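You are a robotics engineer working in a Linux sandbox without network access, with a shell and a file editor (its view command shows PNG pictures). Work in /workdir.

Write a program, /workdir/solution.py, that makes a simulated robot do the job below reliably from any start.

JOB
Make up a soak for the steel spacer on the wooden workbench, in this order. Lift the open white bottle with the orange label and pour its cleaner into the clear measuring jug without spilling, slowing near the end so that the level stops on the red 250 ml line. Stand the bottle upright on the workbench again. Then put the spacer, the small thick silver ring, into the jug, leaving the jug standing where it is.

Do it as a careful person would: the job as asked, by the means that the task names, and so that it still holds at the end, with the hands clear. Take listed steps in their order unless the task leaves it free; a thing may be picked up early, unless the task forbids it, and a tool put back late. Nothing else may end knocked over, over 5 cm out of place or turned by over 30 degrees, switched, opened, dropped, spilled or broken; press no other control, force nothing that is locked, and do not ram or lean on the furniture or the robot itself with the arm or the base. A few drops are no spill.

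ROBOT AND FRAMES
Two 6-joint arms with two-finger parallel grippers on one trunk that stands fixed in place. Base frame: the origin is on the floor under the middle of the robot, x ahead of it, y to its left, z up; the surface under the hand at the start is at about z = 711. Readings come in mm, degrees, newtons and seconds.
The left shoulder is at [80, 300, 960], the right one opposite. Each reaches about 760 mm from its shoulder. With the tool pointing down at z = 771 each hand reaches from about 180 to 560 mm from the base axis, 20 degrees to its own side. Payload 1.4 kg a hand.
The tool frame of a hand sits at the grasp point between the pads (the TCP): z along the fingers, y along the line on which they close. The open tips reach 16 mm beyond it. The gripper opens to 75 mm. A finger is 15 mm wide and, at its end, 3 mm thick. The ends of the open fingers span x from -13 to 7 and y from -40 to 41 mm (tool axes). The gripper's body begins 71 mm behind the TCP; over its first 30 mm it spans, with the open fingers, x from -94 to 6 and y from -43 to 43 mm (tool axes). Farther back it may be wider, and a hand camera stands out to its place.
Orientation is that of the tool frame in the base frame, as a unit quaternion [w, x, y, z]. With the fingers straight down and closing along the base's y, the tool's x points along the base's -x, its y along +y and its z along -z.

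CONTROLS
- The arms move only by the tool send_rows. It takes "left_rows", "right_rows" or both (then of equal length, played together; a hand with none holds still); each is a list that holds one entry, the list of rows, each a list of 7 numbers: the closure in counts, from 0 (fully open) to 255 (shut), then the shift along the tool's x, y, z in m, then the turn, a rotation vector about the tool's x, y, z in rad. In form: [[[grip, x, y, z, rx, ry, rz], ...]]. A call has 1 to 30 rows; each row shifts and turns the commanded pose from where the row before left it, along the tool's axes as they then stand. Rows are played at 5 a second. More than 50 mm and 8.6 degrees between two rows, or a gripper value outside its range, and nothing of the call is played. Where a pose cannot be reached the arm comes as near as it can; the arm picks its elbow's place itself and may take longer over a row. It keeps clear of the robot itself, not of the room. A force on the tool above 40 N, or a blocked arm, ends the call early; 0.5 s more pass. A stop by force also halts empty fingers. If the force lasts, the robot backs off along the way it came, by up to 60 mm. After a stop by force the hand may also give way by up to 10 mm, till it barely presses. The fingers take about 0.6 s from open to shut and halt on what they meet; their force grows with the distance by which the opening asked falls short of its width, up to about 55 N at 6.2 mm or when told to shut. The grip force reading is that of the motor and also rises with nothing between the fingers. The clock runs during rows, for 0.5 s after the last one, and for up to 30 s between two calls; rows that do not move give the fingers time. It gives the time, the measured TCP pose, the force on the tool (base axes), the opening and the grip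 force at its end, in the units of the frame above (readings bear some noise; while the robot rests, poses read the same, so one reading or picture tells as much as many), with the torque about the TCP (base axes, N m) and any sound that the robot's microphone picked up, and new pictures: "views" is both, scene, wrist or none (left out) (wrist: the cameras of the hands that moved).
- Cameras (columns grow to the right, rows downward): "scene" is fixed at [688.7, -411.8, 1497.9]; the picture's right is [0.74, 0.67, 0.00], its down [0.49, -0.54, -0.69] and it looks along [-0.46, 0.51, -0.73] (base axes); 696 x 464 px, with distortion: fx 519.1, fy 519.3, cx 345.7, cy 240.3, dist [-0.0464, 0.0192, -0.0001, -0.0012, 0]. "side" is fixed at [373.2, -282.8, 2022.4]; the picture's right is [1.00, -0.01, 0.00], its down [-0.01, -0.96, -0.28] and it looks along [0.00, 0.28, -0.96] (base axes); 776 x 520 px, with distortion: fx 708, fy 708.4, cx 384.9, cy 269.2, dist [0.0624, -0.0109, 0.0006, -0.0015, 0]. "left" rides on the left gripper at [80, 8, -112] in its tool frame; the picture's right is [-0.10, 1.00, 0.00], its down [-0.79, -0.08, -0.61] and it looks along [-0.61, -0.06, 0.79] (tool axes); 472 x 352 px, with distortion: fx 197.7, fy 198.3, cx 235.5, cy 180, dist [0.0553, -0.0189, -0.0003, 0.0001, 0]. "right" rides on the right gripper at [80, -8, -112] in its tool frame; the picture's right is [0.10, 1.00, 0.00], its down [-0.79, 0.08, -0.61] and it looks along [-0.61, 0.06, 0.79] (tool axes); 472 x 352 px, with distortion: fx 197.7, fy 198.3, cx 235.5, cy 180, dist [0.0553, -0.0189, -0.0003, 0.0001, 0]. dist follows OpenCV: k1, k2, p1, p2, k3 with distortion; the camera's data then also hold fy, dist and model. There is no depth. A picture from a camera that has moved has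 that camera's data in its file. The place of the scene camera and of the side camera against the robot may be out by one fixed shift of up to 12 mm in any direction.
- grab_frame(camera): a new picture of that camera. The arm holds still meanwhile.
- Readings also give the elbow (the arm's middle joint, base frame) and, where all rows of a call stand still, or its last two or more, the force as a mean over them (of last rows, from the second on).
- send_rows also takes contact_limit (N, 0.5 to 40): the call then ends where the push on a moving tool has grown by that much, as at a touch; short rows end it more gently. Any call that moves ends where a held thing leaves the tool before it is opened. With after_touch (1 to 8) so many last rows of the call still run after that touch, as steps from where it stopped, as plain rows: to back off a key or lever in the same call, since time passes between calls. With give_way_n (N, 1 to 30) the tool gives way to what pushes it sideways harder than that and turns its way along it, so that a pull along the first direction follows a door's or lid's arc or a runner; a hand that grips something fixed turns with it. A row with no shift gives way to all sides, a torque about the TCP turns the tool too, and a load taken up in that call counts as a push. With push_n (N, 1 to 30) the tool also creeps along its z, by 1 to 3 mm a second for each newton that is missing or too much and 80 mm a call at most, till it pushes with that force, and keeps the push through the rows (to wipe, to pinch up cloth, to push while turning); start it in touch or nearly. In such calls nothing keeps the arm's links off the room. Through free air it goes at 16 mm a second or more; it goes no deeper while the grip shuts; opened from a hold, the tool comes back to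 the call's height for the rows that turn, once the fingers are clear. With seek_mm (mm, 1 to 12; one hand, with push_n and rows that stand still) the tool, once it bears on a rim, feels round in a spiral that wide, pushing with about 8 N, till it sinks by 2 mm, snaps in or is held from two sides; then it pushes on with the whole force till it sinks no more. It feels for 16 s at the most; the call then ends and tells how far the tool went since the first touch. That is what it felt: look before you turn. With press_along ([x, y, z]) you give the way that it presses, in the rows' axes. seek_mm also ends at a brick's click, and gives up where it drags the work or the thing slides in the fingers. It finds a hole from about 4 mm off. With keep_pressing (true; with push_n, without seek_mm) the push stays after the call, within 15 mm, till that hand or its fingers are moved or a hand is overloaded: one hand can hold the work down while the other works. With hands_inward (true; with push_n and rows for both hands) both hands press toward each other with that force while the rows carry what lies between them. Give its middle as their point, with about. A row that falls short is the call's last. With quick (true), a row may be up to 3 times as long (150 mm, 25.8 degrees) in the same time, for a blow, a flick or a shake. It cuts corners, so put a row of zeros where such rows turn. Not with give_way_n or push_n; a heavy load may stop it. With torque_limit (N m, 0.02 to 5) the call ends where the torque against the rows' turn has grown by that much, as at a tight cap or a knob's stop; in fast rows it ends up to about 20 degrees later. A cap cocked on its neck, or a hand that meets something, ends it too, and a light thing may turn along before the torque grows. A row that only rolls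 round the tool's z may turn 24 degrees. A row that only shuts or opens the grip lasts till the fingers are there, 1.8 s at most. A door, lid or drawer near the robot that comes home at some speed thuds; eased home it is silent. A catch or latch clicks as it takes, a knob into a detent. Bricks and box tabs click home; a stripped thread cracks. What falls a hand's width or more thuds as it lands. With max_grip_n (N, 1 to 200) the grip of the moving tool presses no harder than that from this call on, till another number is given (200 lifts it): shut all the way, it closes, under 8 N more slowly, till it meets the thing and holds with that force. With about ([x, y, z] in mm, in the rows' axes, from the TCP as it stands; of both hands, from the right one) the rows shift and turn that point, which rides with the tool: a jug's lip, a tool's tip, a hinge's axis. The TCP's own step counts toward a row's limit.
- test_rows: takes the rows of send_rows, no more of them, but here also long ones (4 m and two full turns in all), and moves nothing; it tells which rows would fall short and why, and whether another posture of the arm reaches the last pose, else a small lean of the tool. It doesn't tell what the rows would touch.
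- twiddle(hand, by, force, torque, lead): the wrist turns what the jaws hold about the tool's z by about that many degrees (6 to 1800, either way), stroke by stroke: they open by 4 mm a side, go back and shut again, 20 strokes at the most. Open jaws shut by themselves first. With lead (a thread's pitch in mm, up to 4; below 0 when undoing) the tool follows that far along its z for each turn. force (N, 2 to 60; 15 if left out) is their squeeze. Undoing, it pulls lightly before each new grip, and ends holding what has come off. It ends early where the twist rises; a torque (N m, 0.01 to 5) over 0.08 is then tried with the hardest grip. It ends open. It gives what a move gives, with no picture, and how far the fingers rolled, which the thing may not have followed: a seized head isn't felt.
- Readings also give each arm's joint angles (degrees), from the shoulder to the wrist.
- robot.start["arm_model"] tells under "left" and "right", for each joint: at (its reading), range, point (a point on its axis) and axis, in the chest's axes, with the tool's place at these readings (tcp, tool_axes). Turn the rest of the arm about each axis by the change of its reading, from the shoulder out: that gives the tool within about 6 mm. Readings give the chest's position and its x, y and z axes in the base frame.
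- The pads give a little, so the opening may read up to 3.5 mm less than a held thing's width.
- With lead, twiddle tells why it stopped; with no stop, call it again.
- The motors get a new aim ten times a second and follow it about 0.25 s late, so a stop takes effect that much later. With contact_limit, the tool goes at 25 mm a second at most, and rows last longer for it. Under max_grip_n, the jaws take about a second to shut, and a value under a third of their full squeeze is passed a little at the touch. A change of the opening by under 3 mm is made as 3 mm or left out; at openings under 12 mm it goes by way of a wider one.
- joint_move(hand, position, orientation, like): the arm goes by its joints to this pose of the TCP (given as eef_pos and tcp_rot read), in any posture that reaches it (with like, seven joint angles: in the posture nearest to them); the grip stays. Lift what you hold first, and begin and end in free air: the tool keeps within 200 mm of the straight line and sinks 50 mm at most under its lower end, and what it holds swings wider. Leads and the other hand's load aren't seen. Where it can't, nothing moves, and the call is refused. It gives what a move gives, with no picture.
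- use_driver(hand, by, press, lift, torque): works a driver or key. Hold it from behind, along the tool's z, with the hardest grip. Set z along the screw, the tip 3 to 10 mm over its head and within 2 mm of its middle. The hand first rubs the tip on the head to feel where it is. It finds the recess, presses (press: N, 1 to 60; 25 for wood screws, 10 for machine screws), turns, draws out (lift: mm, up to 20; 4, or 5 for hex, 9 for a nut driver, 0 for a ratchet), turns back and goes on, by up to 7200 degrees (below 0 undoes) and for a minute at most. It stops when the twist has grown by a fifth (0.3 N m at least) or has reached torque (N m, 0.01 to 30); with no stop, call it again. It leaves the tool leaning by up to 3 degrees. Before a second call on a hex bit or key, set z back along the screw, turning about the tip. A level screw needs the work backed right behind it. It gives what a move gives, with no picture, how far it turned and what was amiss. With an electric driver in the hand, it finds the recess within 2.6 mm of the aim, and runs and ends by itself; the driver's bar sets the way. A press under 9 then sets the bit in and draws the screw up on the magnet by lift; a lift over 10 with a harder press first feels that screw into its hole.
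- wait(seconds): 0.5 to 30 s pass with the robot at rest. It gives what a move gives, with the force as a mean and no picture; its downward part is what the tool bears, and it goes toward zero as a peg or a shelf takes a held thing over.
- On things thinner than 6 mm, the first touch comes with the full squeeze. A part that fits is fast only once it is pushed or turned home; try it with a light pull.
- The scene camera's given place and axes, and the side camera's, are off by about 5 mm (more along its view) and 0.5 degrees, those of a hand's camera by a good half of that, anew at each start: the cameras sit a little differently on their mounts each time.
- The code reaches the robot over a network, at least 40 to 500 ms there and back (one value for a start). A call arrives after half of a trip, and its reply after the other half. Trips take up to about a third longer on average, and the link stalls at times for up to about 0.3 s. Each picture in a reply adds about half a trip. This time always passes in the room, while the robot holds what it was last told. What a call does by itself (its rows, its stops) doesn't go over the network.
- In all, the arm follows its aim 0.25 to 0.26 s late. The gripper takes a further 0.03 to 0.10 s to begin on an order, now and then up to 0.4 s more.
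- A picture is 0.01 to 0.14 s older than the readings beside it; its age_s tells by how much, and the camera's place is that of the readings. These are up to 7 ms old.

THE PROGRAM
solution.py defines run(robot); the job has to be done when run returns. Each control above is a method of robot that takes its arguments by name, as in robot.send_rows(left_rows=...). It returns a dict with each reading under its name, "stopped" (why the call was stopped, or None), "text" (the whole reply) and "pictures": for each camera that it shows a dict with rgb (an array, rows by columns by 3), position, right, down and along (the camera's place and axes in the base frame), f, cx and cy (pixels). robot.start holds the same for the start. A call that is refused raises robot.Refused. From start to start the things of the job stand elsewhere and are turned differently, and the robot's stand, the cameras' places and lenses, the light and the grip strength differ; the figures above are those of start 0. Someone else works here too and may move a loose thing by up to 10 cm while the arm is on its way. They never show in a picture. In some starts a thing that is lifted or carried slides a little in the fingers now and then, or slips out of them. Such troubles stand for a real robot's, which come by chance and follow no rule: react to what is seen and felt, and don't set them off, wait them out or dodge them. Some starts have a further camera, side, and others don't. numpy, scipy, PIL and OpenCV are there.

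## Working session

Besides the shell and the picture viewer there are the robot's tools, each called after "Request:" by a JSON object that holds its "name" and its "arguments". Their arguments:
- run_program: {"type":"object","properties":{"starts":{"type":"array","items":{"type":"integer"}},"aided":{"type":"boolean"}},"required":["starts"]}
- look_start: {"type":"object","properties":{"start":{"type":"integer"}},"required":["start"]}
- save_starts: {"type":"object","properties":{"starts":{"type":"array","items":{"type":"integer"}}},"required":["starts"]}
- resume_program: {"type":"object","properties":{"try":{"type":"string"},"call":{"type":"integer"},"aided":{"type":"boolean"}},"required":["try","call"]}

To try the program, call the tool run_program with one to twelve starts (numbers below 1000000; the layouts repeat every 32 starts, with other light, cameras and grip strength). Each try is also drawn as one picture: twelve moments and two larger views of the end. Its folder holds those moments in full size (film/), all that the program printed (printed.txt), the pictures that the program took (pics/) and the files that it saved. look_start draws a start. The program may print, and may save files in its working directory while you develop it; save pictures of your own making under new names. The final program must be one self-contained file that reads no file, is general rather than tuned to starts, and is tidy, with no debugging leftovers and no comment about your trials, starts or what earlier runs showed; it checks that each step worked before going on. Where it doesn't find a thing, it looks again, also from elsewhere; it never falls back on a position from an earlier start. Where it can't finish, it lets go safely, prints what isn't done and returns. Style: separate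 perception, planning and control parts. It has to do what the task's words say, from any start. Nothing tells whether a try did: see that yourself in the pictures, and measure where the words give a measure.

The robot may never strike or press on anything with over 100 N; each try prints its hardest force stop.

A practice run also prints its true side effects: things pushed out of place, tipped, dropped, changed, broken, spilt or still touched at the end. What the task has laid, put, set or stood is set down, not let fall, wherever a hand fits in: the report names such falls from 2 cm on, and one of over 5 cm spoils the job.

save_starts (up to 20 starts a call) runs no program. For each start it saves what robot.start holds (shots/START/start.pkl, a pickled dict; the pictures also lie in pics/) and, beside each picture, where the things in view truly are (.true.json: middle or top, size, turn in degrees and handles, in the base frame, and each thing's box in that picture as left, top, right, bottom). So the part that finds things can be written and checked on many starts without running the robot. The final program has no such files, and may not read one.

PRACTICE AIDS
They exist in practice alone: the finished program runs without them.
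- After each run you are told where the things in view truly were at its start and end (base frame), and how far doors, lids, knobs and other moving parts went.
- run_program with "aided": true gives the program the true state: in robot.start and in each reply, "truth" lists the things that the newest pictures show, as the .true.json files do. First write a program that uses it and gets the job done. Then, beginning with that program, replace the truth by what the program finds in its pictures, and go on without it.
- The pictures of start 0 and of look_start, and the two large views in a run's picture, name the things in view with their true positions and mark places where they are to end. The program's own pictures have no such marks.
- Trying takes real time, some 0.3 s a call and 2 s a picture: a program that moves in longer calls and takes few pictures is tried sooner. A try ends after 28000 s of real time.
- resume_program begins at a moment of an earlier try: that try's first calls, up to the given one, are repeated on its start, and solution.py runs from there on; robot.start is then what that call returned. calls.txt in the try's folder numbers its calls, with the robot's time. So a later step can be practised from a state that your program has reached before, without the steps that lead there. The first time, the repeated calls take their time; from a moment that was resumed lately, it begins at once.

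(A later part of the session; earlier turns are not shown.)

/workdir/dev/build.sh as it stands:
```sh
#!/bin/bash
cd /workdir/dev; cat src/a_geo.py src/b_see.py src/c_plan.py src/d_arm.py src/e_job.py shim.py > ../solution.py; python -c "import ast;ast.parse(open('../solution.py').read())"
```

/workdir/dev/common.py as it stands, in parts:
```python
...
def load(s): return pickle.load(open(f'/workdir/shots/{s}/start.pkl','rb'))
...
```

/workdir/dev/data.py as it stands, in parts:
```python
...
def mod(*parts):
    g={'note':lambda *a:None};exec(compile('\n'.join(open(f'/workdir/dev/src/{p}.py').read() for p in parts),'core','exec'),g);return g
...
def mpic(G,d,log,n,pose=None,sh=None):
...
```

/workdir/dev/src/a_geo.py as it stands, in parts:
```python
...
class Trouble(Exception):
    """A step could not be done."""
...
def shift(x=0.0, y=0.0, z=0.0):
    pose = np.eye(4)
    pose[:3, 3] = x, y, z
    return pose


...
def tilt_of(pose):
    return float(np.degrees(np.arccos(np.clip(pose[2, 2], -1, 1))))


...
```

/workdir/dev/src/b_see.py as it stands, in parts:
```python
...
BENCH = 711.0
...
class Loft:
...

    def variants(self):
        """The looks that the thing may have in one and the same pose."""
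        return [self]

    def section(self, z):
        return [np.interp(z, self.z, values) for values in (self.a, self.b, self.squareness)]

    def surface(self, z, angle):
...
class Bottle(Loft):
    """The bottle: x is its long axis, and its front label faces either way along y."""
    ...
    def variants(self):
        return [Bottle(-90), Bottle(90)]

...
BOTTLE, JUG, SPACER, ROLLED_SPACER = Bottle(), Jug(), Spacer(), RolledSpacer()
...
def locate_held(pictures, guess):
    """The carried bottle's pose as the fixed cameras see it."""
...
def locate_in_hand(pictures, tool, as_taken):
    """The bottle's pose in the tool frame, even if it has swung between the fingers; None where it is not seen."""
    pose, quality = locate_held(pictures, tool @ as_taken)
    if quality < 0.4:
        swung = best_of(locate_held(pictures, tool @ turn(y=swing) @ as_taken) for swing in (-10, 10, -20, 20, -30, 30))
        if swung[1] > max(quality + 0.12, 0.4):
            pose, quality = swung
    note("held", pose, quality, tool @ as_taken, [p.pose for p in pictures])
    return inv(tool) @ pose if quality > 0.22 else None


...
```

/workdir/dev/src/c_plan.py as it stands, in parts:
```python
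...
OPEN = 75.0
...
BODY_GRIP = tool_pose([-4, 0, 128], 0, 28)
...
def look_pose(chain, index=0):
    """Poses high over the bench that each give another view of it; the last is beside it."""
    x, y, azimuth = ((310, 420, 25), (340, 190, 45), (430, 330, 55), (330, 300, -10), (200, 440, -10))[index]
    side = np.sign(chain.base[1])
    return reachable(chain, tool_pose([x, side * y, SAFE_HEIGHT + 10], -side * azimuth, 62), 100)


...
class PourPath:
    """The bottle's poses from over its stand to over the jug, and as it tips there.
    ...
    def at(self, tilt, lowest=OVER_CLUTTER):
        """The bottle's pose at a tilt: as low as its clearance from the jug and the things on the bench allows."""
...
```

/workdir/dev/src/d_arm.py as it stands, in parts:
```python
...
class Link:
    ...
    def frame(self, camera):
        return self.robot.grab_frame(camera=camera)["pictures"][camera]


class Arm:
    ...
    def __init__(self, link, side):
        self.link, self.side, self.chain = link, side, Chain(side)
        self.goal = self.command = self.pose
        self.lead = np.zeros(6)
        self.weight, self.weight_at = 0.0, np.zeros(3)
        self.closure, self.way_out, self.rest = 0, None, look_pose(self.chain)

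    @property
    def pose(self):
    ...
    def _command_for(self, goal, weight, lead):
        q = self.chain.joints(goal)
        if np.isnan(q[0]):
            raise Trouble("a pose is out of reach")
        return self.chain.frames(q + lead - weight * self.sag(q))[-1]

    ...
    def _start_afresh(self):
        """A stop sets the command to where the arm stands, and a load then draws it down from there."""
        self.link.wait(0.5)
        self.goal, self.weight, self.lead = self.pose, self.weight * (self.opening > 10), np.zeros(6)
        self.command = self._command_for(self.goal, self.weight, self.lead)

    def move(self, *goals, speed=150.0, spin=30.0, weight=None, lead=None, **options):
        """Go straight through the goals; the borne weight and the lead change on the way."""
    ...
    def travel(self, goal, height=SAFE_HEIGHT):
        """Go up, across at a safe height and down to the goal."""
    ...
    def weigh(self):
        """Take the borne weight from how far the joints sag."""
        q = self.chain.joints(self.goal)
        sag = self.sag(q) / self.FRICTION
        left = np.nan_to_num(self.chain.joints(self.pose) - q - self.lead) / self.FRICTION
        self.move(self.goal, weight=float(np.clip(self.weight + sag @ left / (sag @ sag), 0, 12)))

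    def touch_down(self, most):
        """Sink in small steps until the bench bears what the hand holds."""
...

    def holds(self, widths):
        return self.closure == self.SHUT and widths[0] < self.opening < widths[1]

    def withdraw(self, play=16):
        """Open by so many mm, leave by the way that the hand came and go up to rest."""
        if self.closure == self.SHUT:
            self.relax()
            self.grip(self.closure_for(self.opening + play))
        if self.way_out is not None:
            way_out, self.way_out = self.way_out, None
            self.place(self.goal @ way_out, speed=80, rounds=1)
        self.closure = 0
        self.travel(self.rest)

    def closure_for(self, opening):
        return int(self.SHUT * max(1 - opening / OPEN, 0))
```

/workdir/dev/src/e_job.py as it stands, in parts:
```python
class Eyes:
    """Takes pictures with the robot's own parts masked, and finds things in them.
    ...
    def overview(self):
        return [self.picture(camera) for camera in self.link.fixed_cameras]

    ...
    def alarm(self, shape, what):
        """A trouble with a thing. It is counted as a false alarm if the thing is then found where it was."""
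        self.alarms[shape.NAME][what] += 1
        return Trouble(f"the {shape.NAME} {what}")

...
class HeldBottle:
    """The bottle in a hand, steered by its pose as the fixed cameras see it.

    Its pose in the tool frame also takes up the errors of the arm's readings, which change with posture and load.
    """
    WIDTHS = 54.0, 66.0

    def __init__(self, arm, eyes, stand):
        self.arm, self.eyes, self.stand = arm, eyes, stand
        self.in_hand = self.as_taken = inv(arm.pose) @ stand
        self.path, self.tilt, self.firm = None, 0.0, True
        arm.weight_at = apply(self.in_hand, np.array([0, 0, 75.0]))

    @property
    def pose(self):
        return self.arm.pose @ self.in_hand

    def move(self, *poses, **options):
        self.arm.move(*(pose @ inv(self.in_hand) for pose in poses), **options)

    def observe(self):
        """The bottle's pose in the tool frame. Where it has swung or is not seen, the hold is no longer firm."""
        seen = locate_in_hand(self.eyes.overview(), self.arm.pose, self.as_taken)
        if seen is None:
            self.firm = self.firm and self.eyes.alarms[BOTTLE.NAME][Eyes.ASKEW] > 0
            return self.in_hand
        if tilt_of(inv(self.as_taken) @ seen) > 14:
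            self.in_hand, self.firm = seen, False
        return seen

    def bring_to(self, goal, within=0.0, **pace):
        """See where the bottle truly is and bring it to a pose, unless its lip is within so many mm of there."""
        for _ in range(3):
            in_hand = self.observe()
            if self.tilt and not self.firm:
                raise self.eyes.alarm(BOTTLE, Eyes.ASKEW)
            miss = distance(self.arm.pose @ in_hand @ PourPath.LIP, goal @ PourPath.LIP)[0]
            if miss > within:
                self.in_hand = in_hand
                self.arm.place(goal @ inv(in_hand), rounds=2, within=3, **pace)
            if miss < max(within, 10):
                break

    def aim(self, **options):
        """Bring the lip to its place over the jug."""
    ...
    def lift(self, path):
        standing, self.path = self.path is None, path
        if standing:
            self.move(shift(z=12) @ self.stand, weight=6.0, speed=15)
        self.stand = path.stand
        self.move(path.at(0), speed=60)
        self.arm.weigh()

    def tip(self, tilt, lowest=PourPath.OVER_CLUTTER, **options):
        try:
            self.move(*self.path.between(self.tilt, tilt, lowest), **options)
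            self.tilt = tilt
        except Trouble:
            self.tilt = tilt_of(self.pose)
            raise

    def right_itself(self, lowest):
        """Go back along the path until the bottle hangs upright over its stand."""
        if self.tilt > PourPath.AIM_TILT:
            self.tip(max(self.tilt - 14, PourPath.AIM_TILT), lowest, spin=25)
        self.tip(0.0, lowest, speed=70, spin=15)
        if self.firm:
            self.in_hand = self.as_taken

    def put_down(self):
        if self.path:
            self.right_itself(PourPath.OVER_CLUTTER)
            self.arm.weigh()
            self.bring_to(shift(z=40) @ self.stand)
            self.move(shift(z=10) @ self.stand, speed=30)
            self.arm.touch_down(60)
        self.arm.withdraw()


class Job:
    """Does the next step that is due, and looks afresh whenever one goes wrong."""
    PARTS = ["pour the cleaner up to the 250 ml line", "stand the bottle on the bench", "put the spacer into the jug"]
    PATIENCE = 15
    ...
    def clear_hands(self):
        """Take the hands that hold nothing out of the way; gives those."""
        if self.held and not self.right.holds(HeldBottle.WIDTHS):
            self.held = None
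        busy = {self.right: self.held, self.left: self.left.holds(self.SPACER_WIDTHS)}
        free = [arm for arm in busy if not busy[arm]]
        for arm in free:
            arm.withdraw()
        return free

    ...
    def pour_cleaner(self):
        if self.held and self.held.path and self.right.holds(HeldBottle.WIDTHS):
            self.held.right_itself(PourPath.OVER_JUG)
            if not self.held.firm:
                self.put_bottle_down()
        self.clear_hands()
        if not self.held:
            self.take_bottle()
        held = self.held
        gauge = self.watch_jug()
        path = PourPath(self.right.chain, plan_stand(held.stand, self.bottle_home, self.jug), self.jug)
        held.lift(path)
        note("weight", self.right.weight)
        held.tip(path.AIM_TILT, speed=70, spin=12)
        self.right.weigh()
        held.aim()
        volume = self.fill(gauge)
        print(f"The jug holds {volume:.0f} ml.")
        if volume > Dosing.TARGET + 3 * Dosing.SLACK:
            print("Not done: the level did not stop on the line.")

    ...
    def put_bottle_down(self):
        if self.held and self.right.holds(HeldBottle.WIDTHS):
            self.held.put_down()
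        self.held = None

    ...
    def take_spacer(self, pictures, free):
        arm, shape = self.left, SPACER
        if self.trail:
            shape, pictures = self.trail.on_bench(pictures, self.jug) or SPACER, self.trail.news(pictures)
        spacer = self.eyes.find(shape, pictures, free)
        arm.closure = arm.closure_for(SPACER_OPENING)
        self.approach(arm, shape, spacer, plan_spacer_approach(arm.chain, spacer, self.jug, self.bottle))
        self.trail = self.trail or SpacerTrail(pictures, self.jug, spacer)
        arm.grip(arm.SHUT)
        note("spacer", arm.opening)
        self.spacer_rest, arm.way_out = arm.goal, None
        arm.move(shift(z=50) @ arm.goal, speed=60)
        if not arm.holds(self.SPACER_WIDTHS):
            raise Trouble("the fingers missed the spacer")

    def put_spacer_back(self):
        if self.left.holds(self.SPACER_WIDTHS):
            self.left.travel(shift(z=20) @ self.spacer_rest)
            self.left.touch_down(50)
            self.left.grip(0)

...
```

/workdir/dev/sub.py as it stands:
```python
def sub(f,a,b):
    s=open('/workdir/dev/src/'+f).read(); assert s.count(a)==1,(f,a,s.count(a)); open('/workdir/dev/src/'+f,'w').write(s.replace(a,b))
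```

```bash
cd /workdir/dev; cp -r src src_v1; python - <<'E'
from sub import sub
# perception
sub('b_see.py','''    def variants(self):
        return [Bottle(-90), Bottle(90)]
''','''    def variants(self):
        return [Bottle(-90), Bottle(90)]

    def shoulder_height(self, thinner):
        """The height at which it is so many mm thinner than between its flat sides."""
        return float(np.interp(-(max(self.b) - thinner / 2), -np.array(self.b[4:]), self.z[4:]))
''')
sub('b_see.py','''    """The bottle's pose in the tool frame, even if it has swung between the fingers; None where it is not seen."""
    pose, quality = locate_held(pictures, tool @ as_taken)
''','''    """The bottle's pose in the tool frame, even if it has slid or swung in the fingers; None where it is not seen."""
    (pose, quality), slid = (locate_held(pictures, tool @ as_taken @ shift(z=-slide)) for slide in (0, 35))
    if slid[1] > quality + 0.05:
        pose, quality = slid
''')
# arm
sub('d_arm.py','''        self.closure, self.way_out, self.rest = 0, None, look_pose(self.chain)
''','''        self.closure, self.way_out, self.rest = 0, None, look_pose(self.chain)
        self.command_known = True
''')
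sub('d_arm.py','''        self.command = self._command_for(self.goal, self.weight, self.lead)

''','''        self.command, self.command_known = self._command_for(self.goal, self.weight, self.lead), not self.weight

''')
sub('d_arm.py','''    def holds(self, widths):
''','''    def holds(self, widths=(4.0, OPEN)):
''')
sub('d_arm.py','''        self.closure = 0
        self.travel(self.rest)
''','''        self.closure = 0
        self.travel(self.rest)
        if not self.command_known:
            self.goal = self.command = self.pose
            self.command_known = True
''')
# held bottle
sub('e_job.py','''    WIDTHS = 54.0, 66.0

    def __init__(self, arm, eyes, stand):
        self.arm, self.eyes, self.stand = arm, eyes, stand
        self.in_hand = self.as_taken = inv(arm.pose) @ stand
        self.path, self.tilt, self.firm = None, 0.0, True
''','''    WIDTHS, PADS_END = (54.0, 66.0), BODY_GRIP[2, 3] - 12

    def __init__(self, arm, eyes, stand):
        self.arm, self.eyes, self.stand, self.width = arm, eyes, stand, arm.opening
        self.in_hand = self.as_taken = inv(arm.pose) @ stand
        self.path, self.tilt, self.slide, self.firm = None, 0.0, 0.0, True
''')
sub('e_job.py','''        self.arm.move(*(pose @ inv(self.in_hand) for pose in poses), **options)

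    def observe(self):
        """The bottle's pose in the tool frame. Where it has swung or is not seen, the hold is no longer firm."""
        seen = locate_in_hand(self.eyes.overview(), self.arm.pose, self.as_taken)
        if seen is None:
            self.firm = self.firm and self.eyes.alarms[BOTTLE.NAME][Eyes.ASKEW] > 0
            return self.in_hand
        if tilt_of(inv(self.as_taken) @ seen) > 14:
            self.in_hand, self.firm = seen, False
        return seen
''','''        self.arm.move(*(pose @ inv(self.in_hand) for pose in poses), **options)
        if self.feel_slide():
            raise Trouble("the bottle has slid down in the fingers")

    def feel_slide(self):
        """Whether the fingers have closed further, on the bottle's shoulder; its pose in the hand then follows."""
        thinner = self.width - self.arm.opening
        more = BOTTLE.shoulder_height(thinner) - self.PADS_END - self.slide
        if thinner < 1.5 or more < 15:
            return False
        self.in_hand = self.as_taken = self.as_taken @ shift(z=-more)
        self.slide, self.firm = self.slide + more, False
        return True

    def observe(self):
        """The bottle's pose in the tool frame. Where it has swung, slid or is not seen, the hold is no longer firm."""
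        alarms = self.eyes.alarms[BOTTLE.NAME][Eyes.ASKEW]
        seen = locate_in_hand(self.eyes.overview(), self.arm.pose, self.as_taken)
        if seen is None:
            self.firm = self.firm and alarms > 0
            return self.in_hand
        change = inv(self.as_taken) @ seen
        if tilt_of(change) > 14 + 3 * alarms or change[2, 3] < -24 - 6 * alarms:
            self.in_hand, self.firm = seen, False
        return seen
''')
sub('e_job.py','''        self.move(path.at(0), speed=60)
        self.arm.weigh()
''','''        self.move(path.at(0), speed=60)
        self.arm.weigh()
        self.observe()
        if not self.firm:
            raise self.eyes.alarm(BOTTLE, Eyes.ASKEW)
''')
sub('e_job.py','''    def right_itself(self, lowest):
        """Go back along the path until the bottle hangs upright over its stand."""
        if self.tilt > PourPath.AIM_TILT:
            self.tip(max(self.tilt - 14, PourPath.AIM_TILT), lowest, spin=25)
        self.tip(0.0, lowest, speed=70, spin=15)
        if self.firm:
            self.in_hand = self.as_taken

    def put_down(self):
        if self.path:
            self.right_itself(PourPath.OVER_CLUTTER)
            self.arm.weigh()
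            self.bring_to(shift(z=40) @ self.stand)
            self.move(shift(z=10) @ self.stand, speed=30)
            self.arm.touch_down(60)
        self.arm.withdraw()
''','''    def right_itself(self, lowest):
        """Go back along the path until the bottle hangs upright over its stand."""
        self.feel_slide()
        if self.tilt > PourPath.AIM_TILT:
            self.tip(max(self.tilt - 14, PourPath.AIM_TILT), lowest, spin=25)
        if self.tilt:
            self.tip(0.0, lowest, speed=70, spin=15)
        if self.firm:
            self.in_hand = self.as_taken

    def put_down(self):
        """Stand it on the bench and let go. Where it hangs by its shoulder, it is only lowered straight down."""
        if self.path:
            self.right_itself(PourPath.OVER_CLUTTER)
            if not self.slide:
                self.arm.weigh()
                self.bring_to(shift(z=40) @ self.stand)
                self.move(shift(z=10) @ self.stand, speed=30)
            self.arm.touch_down(60 + max(self.pose[2, 3] - BENCH, 0))
        self.arm.withdraw()
''')
sub('e_job.py','''        if self.held and not self.right.holds(HeldBottle.WIDTHS):
            self.held = None
        busy = {self.right: self.held, self.left: self.left.holds(self.SPACER_WIDTHS)}
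''','''        if not self.right.holds():
            self.held = None
        busy = {self.right: self.held, self.left: self.left.holds()}
''')
sub('e_job.py','''        if self.held and self.held.path and self.right.holds(HeldBottle.WIDTHS):
''','''        if self.held and self.held.path and self.right.holds():
''')
sub('e_job.py','''        if self.held and self.right.holds(HeldBottle.WIDTHS):
            self.held.put_down()
''','''        if self.held and self.right.holds():
            self.held.put_down()
''')
sub('e_job.py','''        self.spacer_rest, arm.way_out = arm.goal, None
        arm.move(shift(z=50) @ arm.goal, speed=60)
        if not arm.holds(self.SPACER_WIDTHS):
            raise Trouble("the fingers missed the spacer")
''','''        if not arm.holds(self.SPACER_WIDTHS):
            arm.withdraw()
            raise Trouble("the fingers missed the spacer")
        self.spacer_rest, arm.way_out = arm.goal, None
        arm.move(shift(z=50) @ arm.goal, speed=60)
        if not arm.holds():
            raise Trouble("the spacer left the fingers")
''')
sub('e_job.py','''        if self.left.holds(self.SPACER_WIDTHS):
            self.left.travel''','''        if self.left.holds():
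            self.left.travel''')
sub('e_job.py','''        if not arm.holds(self.SPACER_WIDTHS):
            raise Trouble("the spacer left the fingers")
        arm.withdraw(play=7)''','''        if not arm.holds():
            raise Trouble("the spacer left the fingers")
        arm.withdraw(play=7)''')
E
cat > t83.py <<'E'
# in-hand search with simulated slides, on logged pictures
from data import *;G=mod('a_geo','b_see','c_plan');globals().update(G)
import os,time
res=defaultdict(list)
for pre in sys.argv[1].split(','):
  for d in sorted(glob.glob(f'/workdir/runs/{pre}_*')):
    log,notes=pickle.load(open(d+'/log.pkl','rb'))
    H=[n for n in notes if n[1]=='held'];H=[H[0]]+[n for n in H if tilt_of(n[2])<8][:1]
    for n in H:
        k=len(n[5]);pics=[mpic(G,d,log,n[0]-k+1+i,n[5][i]) for i in range(k)];out=[]
        for s in (0,20,32,45):
            t=time.time();seen=locate_in_hand(pics,np.eye(4),n[4]@shift(z=s))
            e=99 if seen is None else norm((seen@PourPath.LIP-n[2]@PourPath.LIP)[:3,3]);res[s].append(e);out.append('%4.0f'%e)
        print(d.split('/')[-1],'tilt %2.0f q %.2f'%(tilt_of(n[2]),n[3]),*out,'%.1fs'%(time.time()-t),flush=True)
E
export OMP_NUM_THREADS=1; (python t83.py 029 > /tmp/a.txt 2>&1 & python t83.py 033,032 > /tmp/b.txt 2>&1; wait); cat /tmp/a.txt /tmp/b.txt
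```

```text
029_start105 tilt 44 q 0.41    0   28   22    3 2.3s
029_start105 tilt  5 q 0.51    0    0    0    0 2.1s
029_start121 tilt 45 q 0.57    0    2    0    1 1.6s
029_start121 tilt  5 q 0.61    0    1    3    2 2.1s
029_start122 tilt 41 q 0.50    0   18    0    1 1.7s
029_start122 tilt  1 q 0.45    0   19    0    4 1.8s
029_start123 tilt 41 q 0.56    0    0    1    0 2.3s
029_start123 tilt  1 q 0.51    0    1    0    0 2.1s
029_start124 tilt 41 q 0.61    0    0    0    0 1.9s
029_start124 tilt  1 q 0.47    0   28   29   33 1.5s
029_start125 tilt 43 q 0.48    0    0    0    0 1.5s
029_start125 tilt  2 q 0.50    0    0    0    4 1.8s
029_start126 tilt 41 q 0.60    0    0    1    0 2.2s
029_start126 tilt  1 q 0.38    0    4    0    2 7.4s
029_start127 tilt 45 q 0.53    0    0    0    0 1.9s
029_start127 tilt  2 q 0.50    0    1    0    1 1.9s
033_start112 tilt 44 q 0.49    0   19   30   42 1.2s
033_start112 tilt  1 q 0.53    0    6    1    3 1.0s
033_start116 tilt 43 q 0.45    0   12    2   15 4.5s
033_start116 tilt  2 q 0.53    0    6    1    3 1.0s
033_start130 tilt 42 q 0.68    0    0    0    0 1.0s
033_start130 tilt  1 q 0.47    0   14   20   30 1.0s
033_start131 tilt 44 q 0.62    0   20    3   10 1.1s
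033_start131 tilt  1 q 0.59    0    9    1    7 1.1s
033_start132 tilt 43 q 0.45    0   14    3   47 4.5s
033_start132 tilt  1 q 0.57    0   10    1    4 1.1s
033_start134 tilt 43 q 0.53    0   16   26    8 1.1s
033_start134 tilt  3 q 0.43    0    7    1    4 1.1s
032_start106 tilt 39 q 0.52    0    0    1    0 1.8s
032_start106 tilt  2 q 0.43    0    0    0    0 1.6s
032_start110 tilt 44 q 0.52    0    0    0    0 1.4s
032_start110 tilt  1 q 0.44    0    1    0    0 1.4s
032_start122 tilt 41 q 0.58    0    1    1    0 1.9s
032_start122 tilt  2 q 0.48    0    1    0    0 1.8s
```

```bash
cd /workdir/dev; ls; ls src* ; cat build.sh; cat final.py; wc -l src/*.py 2>/dev/null
```

```text
aim.pkl
bl2.pkl
blooks.pkl
build.sh
calib.py
common.py
data.py
dry.py
e1.py
e2.py
e3.py
e4.py
e5.py
exp.py
filled.pkl
fills.pkl
final.py
final_v1.py
fitshape.py
held.pkl
jugavg.py
kin.py
lh0.pkl
lh1.pkl
mk.sh
pl.py
reach.py
sh.npy
shim.py
src
src_before_tidy
src_v1
st.py
sub.py
t1.py
t10.py
t11.py
t12.py
t13.py
t14.py
t15.py
t16.py
t17.py
t18.py
t19.py
t2.py
t20.py
t21.py
t22.py
t23.py
t24.py
t25.py
t26.py
t27.py
t28.py
t29.py
t3.py
t30.py
t31.py
t32.py
t33.py
t34.py
t35.py
t36.py
t37.py
t38.py
t39.py
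t4.py
t40.py
t41.py
t42.py
t43.py
t44.py
t45.py
t46.py
t47.py
t48.py
t49.py
t5.py
t50.py
t51.py
t52.py
t53.py
t54.py
t55.py
t56.py
t57.py
t58.py
t59.py
t6.py
t60.py
t61.py
t62.py
t63.py
t64.py
t65.py
t66.py
t67.py
t68.py
t69.py
t7.py
t70.py
t71.py
t72.py
t73.py
t74.py
t75.py
t76.py
t77.py
t78.py
t79.py
t8.py
t80.py
t81.py
t82.py
t83.py
t9.py
tl.py
vexp.py
vg.py
vheld.py
vis0.py
vlook.py
vpour.py
x_block.py
x_block2.py
x_fault.py
x_roll.py
src:
a_geo.py
b_see.py
c_plan.py
d_arm.py
e_job.py

src_before_tidy:
a_geo.py
b_see.py
c_plan.py
d_arm.py
e_job.py

src_v1:
a_geo.py
b_see.py
c_plan.py
d_arm.py
e_job.py
#!/bin/bash
cd /workdir/dev; cat src/a_geo.py src/b_see.py src/c_plan.py src/d_arm.py src/e_job.py shim.py > ../solution.py; python -c "import ast;ast.parse(open('../solution.py').read())"
"""src without the note() lines -> ../solution.py, with a check for unused names"""
import re,ast,collections
text=''.join(open(f'/workdir/dev/src/{p}.py').read() for p in('a_geo','b_see','c_plan','d_arm','e_job'))
text=re.sub(r'(?m)^ *note\(.*\)\n','',text)
text=text.replace('\n\n# ====','\n\n\n# ====').replace('\n\n\n\n# ====','\n\n\n# ====')
open('/workdir/solution.py','w').write(text)
tree=ast.parse(text);used=collections.Counter()
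for n in ast.walk(tree):
    if isinstance(n,ast.Name) and isinstance(n.ctx,ast.Load): used[n.id]+=1
    if isinstance(n,ast.Attribute) and isinstance(n.ctx,ast.Load): used[n.attr]+=1
for n in ast.walk(tree):
    name=n.name if isinstance(n,(ast.FunctionDef,ast.ClassDef)) else n.id if isinstance(n,ast.Name) and isinstance(n.ctx,ast.Store) else n.attr if isinstance(n,ast.Attribute) and isinstance(n.ctx,ast.Store) else (n.asname or n.name) if isinstance(n,ast.alias) else None
    if name and not used[name] and not name.startswith('_'*2) and name!='_': print('unused',name,n.lineno)
for f in ast.walk(tree):
    if isinstance(f,ast.FunctionDef):
        loads={n.id for n in ast.walk(f) if isinstance(n,ast.Name) and isinstance(n.ctx,ast.Load)}
        stores={n.id for n in ast.walk(f) if isinstance(n,ast.Name) and isinstance(n.ctx,ast.Store)}|{a.arg for a in f.args.args}
        if stores-loads-{'_','self'}: print('local unused',f.name,stores-loads-{'_','self'})
L=text.splitlines();print(len(L),'lines; longest',sorted(((len(l),i+1) for i,l in enumerate(L)),reverse=True)[:25])
  172 src/a_geo.py
  782 src/b_see.py
  239 src/c_plan.py
  165 src/d_arm.py
  441 src/e_job.py
 1799 total
```

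```bash
cd /workdir/dev; cat src/e_job.py
```

```text
class Eyes:
    """Takes pictures with the robot's own parts masked, and finds things in them.

    Shadows and glare can raise false alarms; each one makes that check more lenient till the thing truly moves.
    """
    MOVED, LOST, SHIFTED = "seems to have been moved", "is not seen where it was", "seems to have shifted"
    ASKEW = "does not seem to sit in the hand as it was taken"

    def __init__(self, link, arms):
        self.link, self.arms = link, arms
        self.first = {arm.side: (link.start_frames[arm.side], arm.pose) for arm in arms}
        self.mounts = {camera: np.eye(4) for camera in ["left", "right"] + link.fixed_cameras}
        self.last_seen, self.alarms = {}, defaultdict(Counter)

    def calibrate_hands(self):
        for arm in self.arms:
            frames, tools = zip(self.first[arm.side], (self.link.frame(arm.side), arm.pose))
            self.mounts[arm.side] = calibrate_mount([Picture(frame, False) for frame in frames], tools, arm.opening)

    def align_fixed(self, pictures, things):
        """Shift the fixed cameras so that they agree on where these things stand."""
        for camera, picture in zip(self.link.fixed_cameras, pictures):
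            fits = [refine_on_bench(picture, shape, pose) for shape, pose in things]
            weights = np.array([quality for _, quality in fits]) ** 2
            misses = [(pose - seen)[:3, 3] for (_, pose), (seen, _) in zip(things, fits)]
            offset = weights @ misses / (weights.sum() + 0.02)
            self.mounts[camera] = self.mounts[camera] @ shift(*offset @ picture.pose[:3, :3])

    def picture(self, camera):
        picture = Picture(self.link.frame(camera), camera in self.link.fixed_cameras)
        picture.pose = picture.pose @ self.mounts[camera]
        for arm in self.arms:
            own = [apply(arm.pose, block) for block in Fingers(arm.opening).blocks()]
            for block in own if arm.side == camera else arm.chain.blocks(arm.pose, arm.opening):
                picture.hide(block)
        return picture

    def overview(self):
        return [self.picture(camera) for camera in self.link.fixed_cameras]

    def find(self, shape, pictures, free_arms):
        """A thing's pose on the bench; where it does not stand out, the free hands look too, from pose to pose."""
        overview, pictures, maps = pictures, list(pictures), []
        for index in range(5):
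            maps += [BenchSearch.scores(picture, shape) for picture in pictures[len(maps):]]
            pose, _, lead = BenchSearch.best(pictures, shape, maps)
            sure = lead > BenchSearch.SURE
            if sure or index == 4:
                break
            for arm in free_arms:
                arm.travel(look_pose(arm.chain, index))
                pictures.append(self.picture(arm.side))
                arm.travel(arm.rest)
        note("find", shape.NAME, pose, sure, index)
        if lead < BenchSearch.LIKELY:
            raise Trouble(f"the {shape.NAME} is nowhere to be seen")
        if not (sure and shape.NAME in self.last_seen and norm((pose - self.last_seen[shape.NAME][1])[:3, 3]) < 20):
            self.alarms[shape.NAME].clear()
        self.last_seen[shape.NAME] = overview, pose
        return pose

    def alarm(self, shape, what):
        """A trouble with a thing. It is counted as a false alarm if the thing is then found where it was."""
        self.alarms[shape.NAME][what] += 1
        return Trouble(f"the {shape.NAME} {what}")

    def confirm(self, shape):
        """See that a thing still stands where it was last found; gives the new pictures."""
        earlier, pose = self.last_seen[shape.NAME]
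        pictures, points = self.overview(), apply(pose, shape.hull(30 if shape.NAME == JUG.NAME else None))
        shares = [bared(before, after, points) for before, after in zip(earlier, pictures)]
        note("bared", shape.NAME, *shares)
        if max(shares) > 0.07 * 4 ** self.alarms[shape.NAME][self.MOVED]:
            raise self.alarm(shape, self.MOVED)
        return pictures

    def search_again(self, shape):
        """See that a fresh search does not clearly show a thing elsewhere than it was last found."""
        pose, _, lead = BenchSearch.best(self.overview(), shape)
        leeway = 12 + 8 * self.alarms[shape.NAME][self.MOVED]
        if lead > BenchSearch.SURE and norm((pose - self.last_seen[shape.NAME][1])[:2, 3]) > leeway:
            raise self.alarm(shape, self.MOVED)

    def close_look(self, arm, shape, guess, mm=4, degrees=1.5):
        """A thing's pose as the arm's readings place it."""
        picture = self.picture(arm.side)
        pose, quality = (locate_bottle if shape is BOTTLE else locate)(picture, shape, guess, mm, degrees)
        note("look", shape.NAME, picture.pose, pose, quality, guess, getattr(shape, "pool", None) and shape.pool.level)
        alarms = self.alarms[shape.NAME][self.LOST]
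        faint = quality * 1.3 ** alarms < shape.least_match
        elsewhere = norm((pose - self.last_seen[shape.NAME][1])[:2, 3]) > 45 + 10 * alarms
        if faint or elsewhere or tilt_of(pose) > 11 or abs(pose[2, 3] - BENCH) > 35:
            raise self.alarm(shape, self.LOST)
        return pose

    def read_level(self, arm, gauge):
        for _ in range(3):
            picture = self.picture(arm.side)
            if self.alarms[JUG.NAME][self.SHIFTED] < 2 and gauge.jug_moved(picture):
                raise self.alarm(JUG, self.SHIFTED)
            volume = gauge.read(picture)
            if volume is not None:
                return volume
        raise Trouble("the level cannot be read")


class HeldBottle:
    """The bottle in a hand, steered by its pose as the fixed cameras see it.

    Its pose in the tool frame also takes up the errors of the arm's readings, which change with posture and load.
    """
    WIDTHS, PADS_END = (54.0, 66.0), BODY_GRIP[2, 3] - 12

    def __init__(self, arm, eyes, stand):
        self.arm, self.eyes, self.stand, self.width = arm, eyes, stand, arm.opening
        self.in_hand = self.as_taken = inv(arm.pose) @ stand
        self.path, self.tilt, self.slide, self.firm = None, 0.0, 0.0, True
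        arm.weight_at = apply(self.in_hand, np.array([0, 0, 75.0]))

    @property
    def pose(self):
        return self.arm.pose @ self.in_hand

    def move(self, *poses, **options):
        self.arm.move(*(pose @ inv(self.in_hand) for pose in poses), **options)
        if self.feel_slide():
            raise Trouble("the bottle has slid down in the fingers")

    def feel_slide(self):
        """Whether the fingers have closed further, on the bottle's shoulder; its pose in the hand then follows."""
        thinner = self.width - self.arm.opening
        more = BOTTLE.shoulder_height(thinner) - self.PADS_END - self.slide
        if thinner < 1.5 or more < 15:
            return False
        self.in_hand = self.as_taken = self.as_taken @ shift(z=-more)
        self.slide, self.firm = self.slide + more, False
        return True

    def observe(self):
        """The bottle's pose in the tool frame. Where it has swung, slid or is not seen, the hold is no longer firm."""
        alarms = self.eyes.alarms[BOTTLE.NAME][Eyes.ASKEW]
        seen = locate_in_hand(self.eyes.overview(), self.arm.pose, self.as_taken)
        if seen is None:
            self.firm = self.firm and alarms > 0
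            return self.in_hand
        change = inv(self.as_taken) @ seen
        if tilt_of(change) > 14 + 3 * alarms or change[2, 3] < -24 - 6 * alarms:
            self.in_hand, self.firm = seen, False
        return seen

    def bring_to(self, goal, within=0.0, **pace):
        """See where the bottle truly is and bring it to a pose, unless its lip is within so many mm of there."""
        for _ in range(3):
            in_hand = self.observe()
            if self.tilt and not self.firm:
                raise self.eyes.alarm(BOTTLE, Eyes.ASKEW)
            miss = distance(self.arm.pose @ in_hand @ PourPath.LIP, goal @ PourPath.LIP)[0]
            if miss > within:
                self.in_hand = in_hand
                self.arm.place(goal @ inv(in_hand), rounds=2, within=3, **pace)
            if miss < max(within, 10):
                break

    def aim(self, **options):
        """Bring the lip to its place over the jug."""
        self.bring_to(self.path.at(self.tilt), **options)

    def lift(self, path):
        standing, self.path = self.path is None, path
        if standing:
            self.move(shift(z=12) @ self.stand, weight=6.0, speed=15)
        self.stand = path.stand
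        self.move(path.at(0), speed=60)
        self.arm.weigh()
        self.observe()
        if not self.firm:
            raise self.eyes.alarm(BOTTLE, Eyes.ASKEW)

    def tip(self, tilt, lowest=PourPath.OVER_CLUTTER, **options):
        try:
            self.move(*self.path.between(self.tilt, tilt, lowest), **options)
            self.tilt = tilt
        except Trouble:
            self.tilt = tilt_of(self.pose)
            raise

    def right_itself(self, lowest):
        """Go back along the path until the bottle hangs upright over its stand."""
        self.feel_slide()
        if self.tilt > PourPath.AIM_TILT:
            self.tip(max(self.tilt - 14, PourPath.AIM_TILT), lowest, spin=25)
        if self.tilt:
            self.tip(0.0, lowest, speed=70, spin=15)
        if self.firm:
            self.in_hand = self.as_taken

    def put_down(self):
        """Stand it on the bench and let go. Where it hangs by its shoulder, it is only lowered straight down."""
        if self.path:
            self.right_itself(PourPath.OVER_CLUTTER)
            if not self.slide:
                self.arm.weigh()
                self.bring_to(shift(z=40) @ self.stand)
                self.move(shift(z=10) @ self.stand, speed=30)
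            self.arm.touch_down(60 + max(self.pose[2, 3] - BENCH, 0))
        self.arm.withdraw()


class Job:
    """Does the next step that is due, and looks afresh whenever one goes wrong."""
    PARTS = ["pour the cleaner up to the 250 ml line", "stand the bottle on the bench", "put the spacer into the jug"]
    PATIENCE = 15
    NECK_WIDTHS, SPACER_WIDTHS = (29.0, 44.0), (15.0, 39.0)

    def __init__(self, robot):
        self.link = Link(robot)
        self.left, self.right = Arm(self.link, "left"), Arm(self.link, "right")
        self.eyes = Eyes(self.link, (self.left, self.right))
        self.jug_shape = JUG
        self.jug = self.bottle = self.bottle_home = self.held = self.spacer_rest = self.trail = None

    def run(self):
        steps, troubles = [self.get_ready, self.pour_cleaner, self.stand_bottle, self.add_spacer], 0
        while steps and troubles < self.PATIENCE:
            try:
                steps[0]()
                steps.pop(0)
            except (Trouble, LinAlgError) as trouble:
                troubles += 1
                note("trouble", str(trouble))
                print(f"Starting the step again: {trouble}.")
        if steps:
            self.give_up()
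            print("Not done: " + "; ".join(self.PARTS[-len(steps):]) + ".")

    def give_up(self):
        for action in (self.put_bottle_down, self.put_spacer_back, self.clear_hands):
            try:
                action()
            except Trouble as trouble:
                print(f"While letting go: {trouble}.")

    def clear_hands(self):
        """Take the hands that hold nothing out of the way; gives those."""
        if not self.right.holds():
            self.held = None
        busy = {self.right: self.held, self.left: self.left.holds()}
        free = [arm for arm in busy if not busy[arm]]
        for arm in free:
            arm.withdraw()
        return free

    def approach(self, arm, shape, pose, way, height=SAFE_HEIGHT):
        """Take the hand along poses in a thing's frame, with a look before each move; gives the thing's pose."""
        arm.travel(reachable(arm.chain, pose @ way[0], 40), height)
        for index, target in enumerate(way[1:]):
            self.eyes.confirm(shape)
            pose = self.eyes.close_look(arm, shape, pose, *((12, 3) if index == 0 else ()))
            arm.place(pose @ target)
            arm.way_out = inv(target) @ way[1] if index else None
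        self.eyes.confirm(shape)
        return pose

    def get_ready(self):
        self.clear_hands()
        self.eyes.calibrate_hands()
        pictures = [Picture(self.link.start_frames[camera], True) for camera in self.link.fixed_cameras]
        for arm in (self.left, self.right):
            arm.rest = plan_rest(arm.chain, pictures)

    # ---- the cleaner

    def take_bottle(self):
        for _ in range(4):
            free, pictures = self.clear_hands(), self.eyes.overview()
            self.jug = self.eyes.find(self.jug_shape, pictures, free)
            self.bottle = self.eyes.find(BOTTLE, pictures, free)
            self.eyes.align_fixed(pictures, [(self.jug_shape, self.jug), (BOTTLE, self.bottle)])
            if self.bottle_home is None or norm(self.bottle[:3, 3] - self.bottle_home) > 40:
                self.bottle_home = self.bottle[:3, 3]
            stand, angle = plan_bottle_grip(self.right.chain, self.bottle, self.jug)
            note("plan", heading(stand[:, 0]), angle)
            if not angle:
                return self.grip_bottle(stand)
            self.turn_bottle(stand, angle)
        raise Trouble("the bottle does not turn its flat sides to the fingers")

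    def turn_bottle(self, stand, angle):
        """Turn the bottle on the bench by its neck, so that its flat sides suit the hand."""
        arm = self.right
        way = plan_neck_approach(arm.chain, stand, angle)
        bottle = self.approach(arm, BOTTLE, stand, way)
        arm.way_out = inv(way[-1]) @ way[0]
        arm.grip(arm.SHUT, force=25)
        note("neck", arm.opening)
        if not arm.holds(self.NECK_WIDTHS):
            raise Trouble("the fingers missed the bottle's neck")
        arm.move(*plan_neck_turn(bottle, way[-1], angle), spin=20)

    def grip_bottle(self, stand):
        arm = self.right
        self.approach(arm, BOTTLE, stand, body_approach())
        arm.grip(arm.SHUT)
        note("body", arm.opening)
        if not arm.holds(HeldBottle.WIDTHS):
            raise Trouble("the fingers missed the bottle")
        self.held = HeldBottle(arm, self.eyes, stand)

    def watch_jug(self):
        """Rest the left hand where its camera sees the jug's side; gives a gauge for that view."""
        arm, shape = self.left, self.jug_shape
        self.jug = self.eyes.find(shape, self.eyes.overview(), [arm])
        over, beside = plan_watch(arm.chain, self.jug)
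        arm.travel(reachable(arm.chain, self.jug @ over, 40))
        self.eyes.confirm(shape)
        as_read = self.approach(arm, shape, self.jug, [beside, beside], height=BENCH)
        gauge = Gauge(self.eyes.picture(arm.side), self.eyes.close_look(arm, shape, as_read), shape)
        self.eyes.search_again(shape)
        return gauge

    def pour_cleaner(self):
        if self.held and self.held.path and self.right.holds():
            self.held.right_itself(PourPath.OVER_JUG)
            if not self.held.firm:
                self.put_bottle_down()
        self.clear_hands()
        if not self.held:
            self.take_bottle()
        held = self.held
        gauge = self.watch_jug()
        path = PourPath(self.right.chain, plan_stand(held.stand, self.bottle_home, self.jug), self.jug)
        held.lift(path)
        note("weight", self.right.weight)
        held.tip(path.AIM_TILT, speed=70, spin=12)
        self.right.weigh()
        held.aim()
        volume = self.fill(gauge)
        print(f"The jug holds {volume:.0f} ml.")
        if volume > Dosing.TARGET + 3 * Dosing.SLACK:
            print("Not done: the level did not stop on the line.")

    def fill(self, gauge):
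        """Pour, tip back and read the calm level, until it stands on the line; gives the volume."""
        held, dosing = self.held, Dosing()
        for _ in range(6):
            self.dose(gauge, dosing)
            beyond_flow = tilt_of(held.pose) - (dosing.flowed_at or 0)
            held.tip(held.tilt - 14, spin=25)
            self.link.wait(2.0)
            volume = np.median([self.read_level(gauge) for _ in range(3)])
            note("volume", volume)
            if volume > Dosing.TARGET - Dosing.SLACK:
                return volume
            if dosing.flowed_at is None:
                break
            held.tip(held.tilt + 14 - beyond_flow - 2.5, spin=8)
            dosing.restart()
        raise Trouble("the level stays under the line")

    def read_level(self, gauge):
        volume = self.eyes.read_level(self.left, gauge)
        self.jug_shape = Jug(gauge.pool, volume)
        return volume

    def dose(self, gauge, dosing):
        """Tip the bottle step by step until the jug is about to hold enough, or the stream stalls."""
        arm, held = self.right, self.held
        aimed_at = held.tilt
        while held.tilt < PourPath.MOST_TILT:
            volume, tilt = self.read_level(gauge), tilt_of(held.pose)
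            poured = volume - (dosing.volumes[-1] if dosing.volumes else volume)
            dosing.record(self.link.readings["clock"], tilt, volume)
            note("pour", self.link.readings["clock"], held.tilt, tilt, volume / 32, gauge.pool and gauge.pool.level, volume, dosing.flow)
            if dosing.enough or dosing.stalled(tilt):
                return
            if dosing.flowed_at is None and abs(poured) < 0.5 and held.tilt > aimed_at + 18:
                aimed_at = held.tilt
                held.aim(within=14, speed=25, spin=5)
            else:
                held.tip(held.tilt + dosing.step(held.tilt), spin=8, lead=arm.lead, weight=arm.weight - 0.0098 * poured)
        raise Trouble("the bottle gives no more")

    def put_bottle_down(self):
        if self.held and self.right.holds():
            self.held.put_down()
        self.held = None

    def stand_bottle(self):
        self.put_bottle_down()
        free = self.clear_hands()
        self.bottle = self.eyes.find(BOTTLE, self.eyes.overview(), free)

    # ---- the spacer

    def take_spacer(self, pictures, free):
        arm, shape = self.left, SPACER
        if self.trail:
            shape, pictures = self.trail.on_bench(pictures, self.jug) or SPACER, self.trail.news(pictures)
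        spacer = self.eyes.find(shape, pictures, free)
        arm.closure = arm.closure_for(SPACER_OPENING)
        self.approach(arm, shape, spacer, plan_spacer_approach(arm.chain, spacer, self.jug, self.bottle))
        self.trail = self.trail or SpacerTrail(pictures, self.jug, spacer)
        arm.grip(arm.SHUT)
        note("spacer", arm.opening)
        if not arm.holds(self.SPACER_WIDTHS):
            arm.withdraw()
            raise Trouble("the fingers missed the spacer")
        self.spacer_rest, arm.way_out = arm.goal, None
        arm.move(shift(z=50) @ arm.goal, speed=60)
        if not arm.holds():
            raise Trouble("the spacer left the fingers")

    def put_spacer_back(self):
        if self.left.holds():
            self.left.travel(shift(z=20) @ self.spacer_rest)
            self.left.touch_down(50)
            self.left.grip(0)

    def add_spacer(self):
        arm = self.left
        free = self.clear_hands()
        arm.travel(arm.rest)
        pictures = self.eyes.overview()
        self.jug = self.eyes.find(self.jug_shape, pictures, free)
        if arm in free:
            if self.trail and self.trail.in_jug(pictures, self.jug):
                return
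            self.take_spacer(pictures, free)
        self.approach(arm, self.jug_shape, self.jug, plan_release(arm.chain, self.jug), BENCH + 215)
        if not arm.holds():
            raise Trouble("the spacer left the fingers")
        arm.withdraw(play=7)
        pictures = self.eyes.confirm(self.jug_shape)
        if not self.trail.in_jug(pictures, self.jug) and self.trail.on_bench(pictures, self.jug):
            raise Trouble("the spacer missed the jug")


def run(robot):
    Job(robot).run()
```

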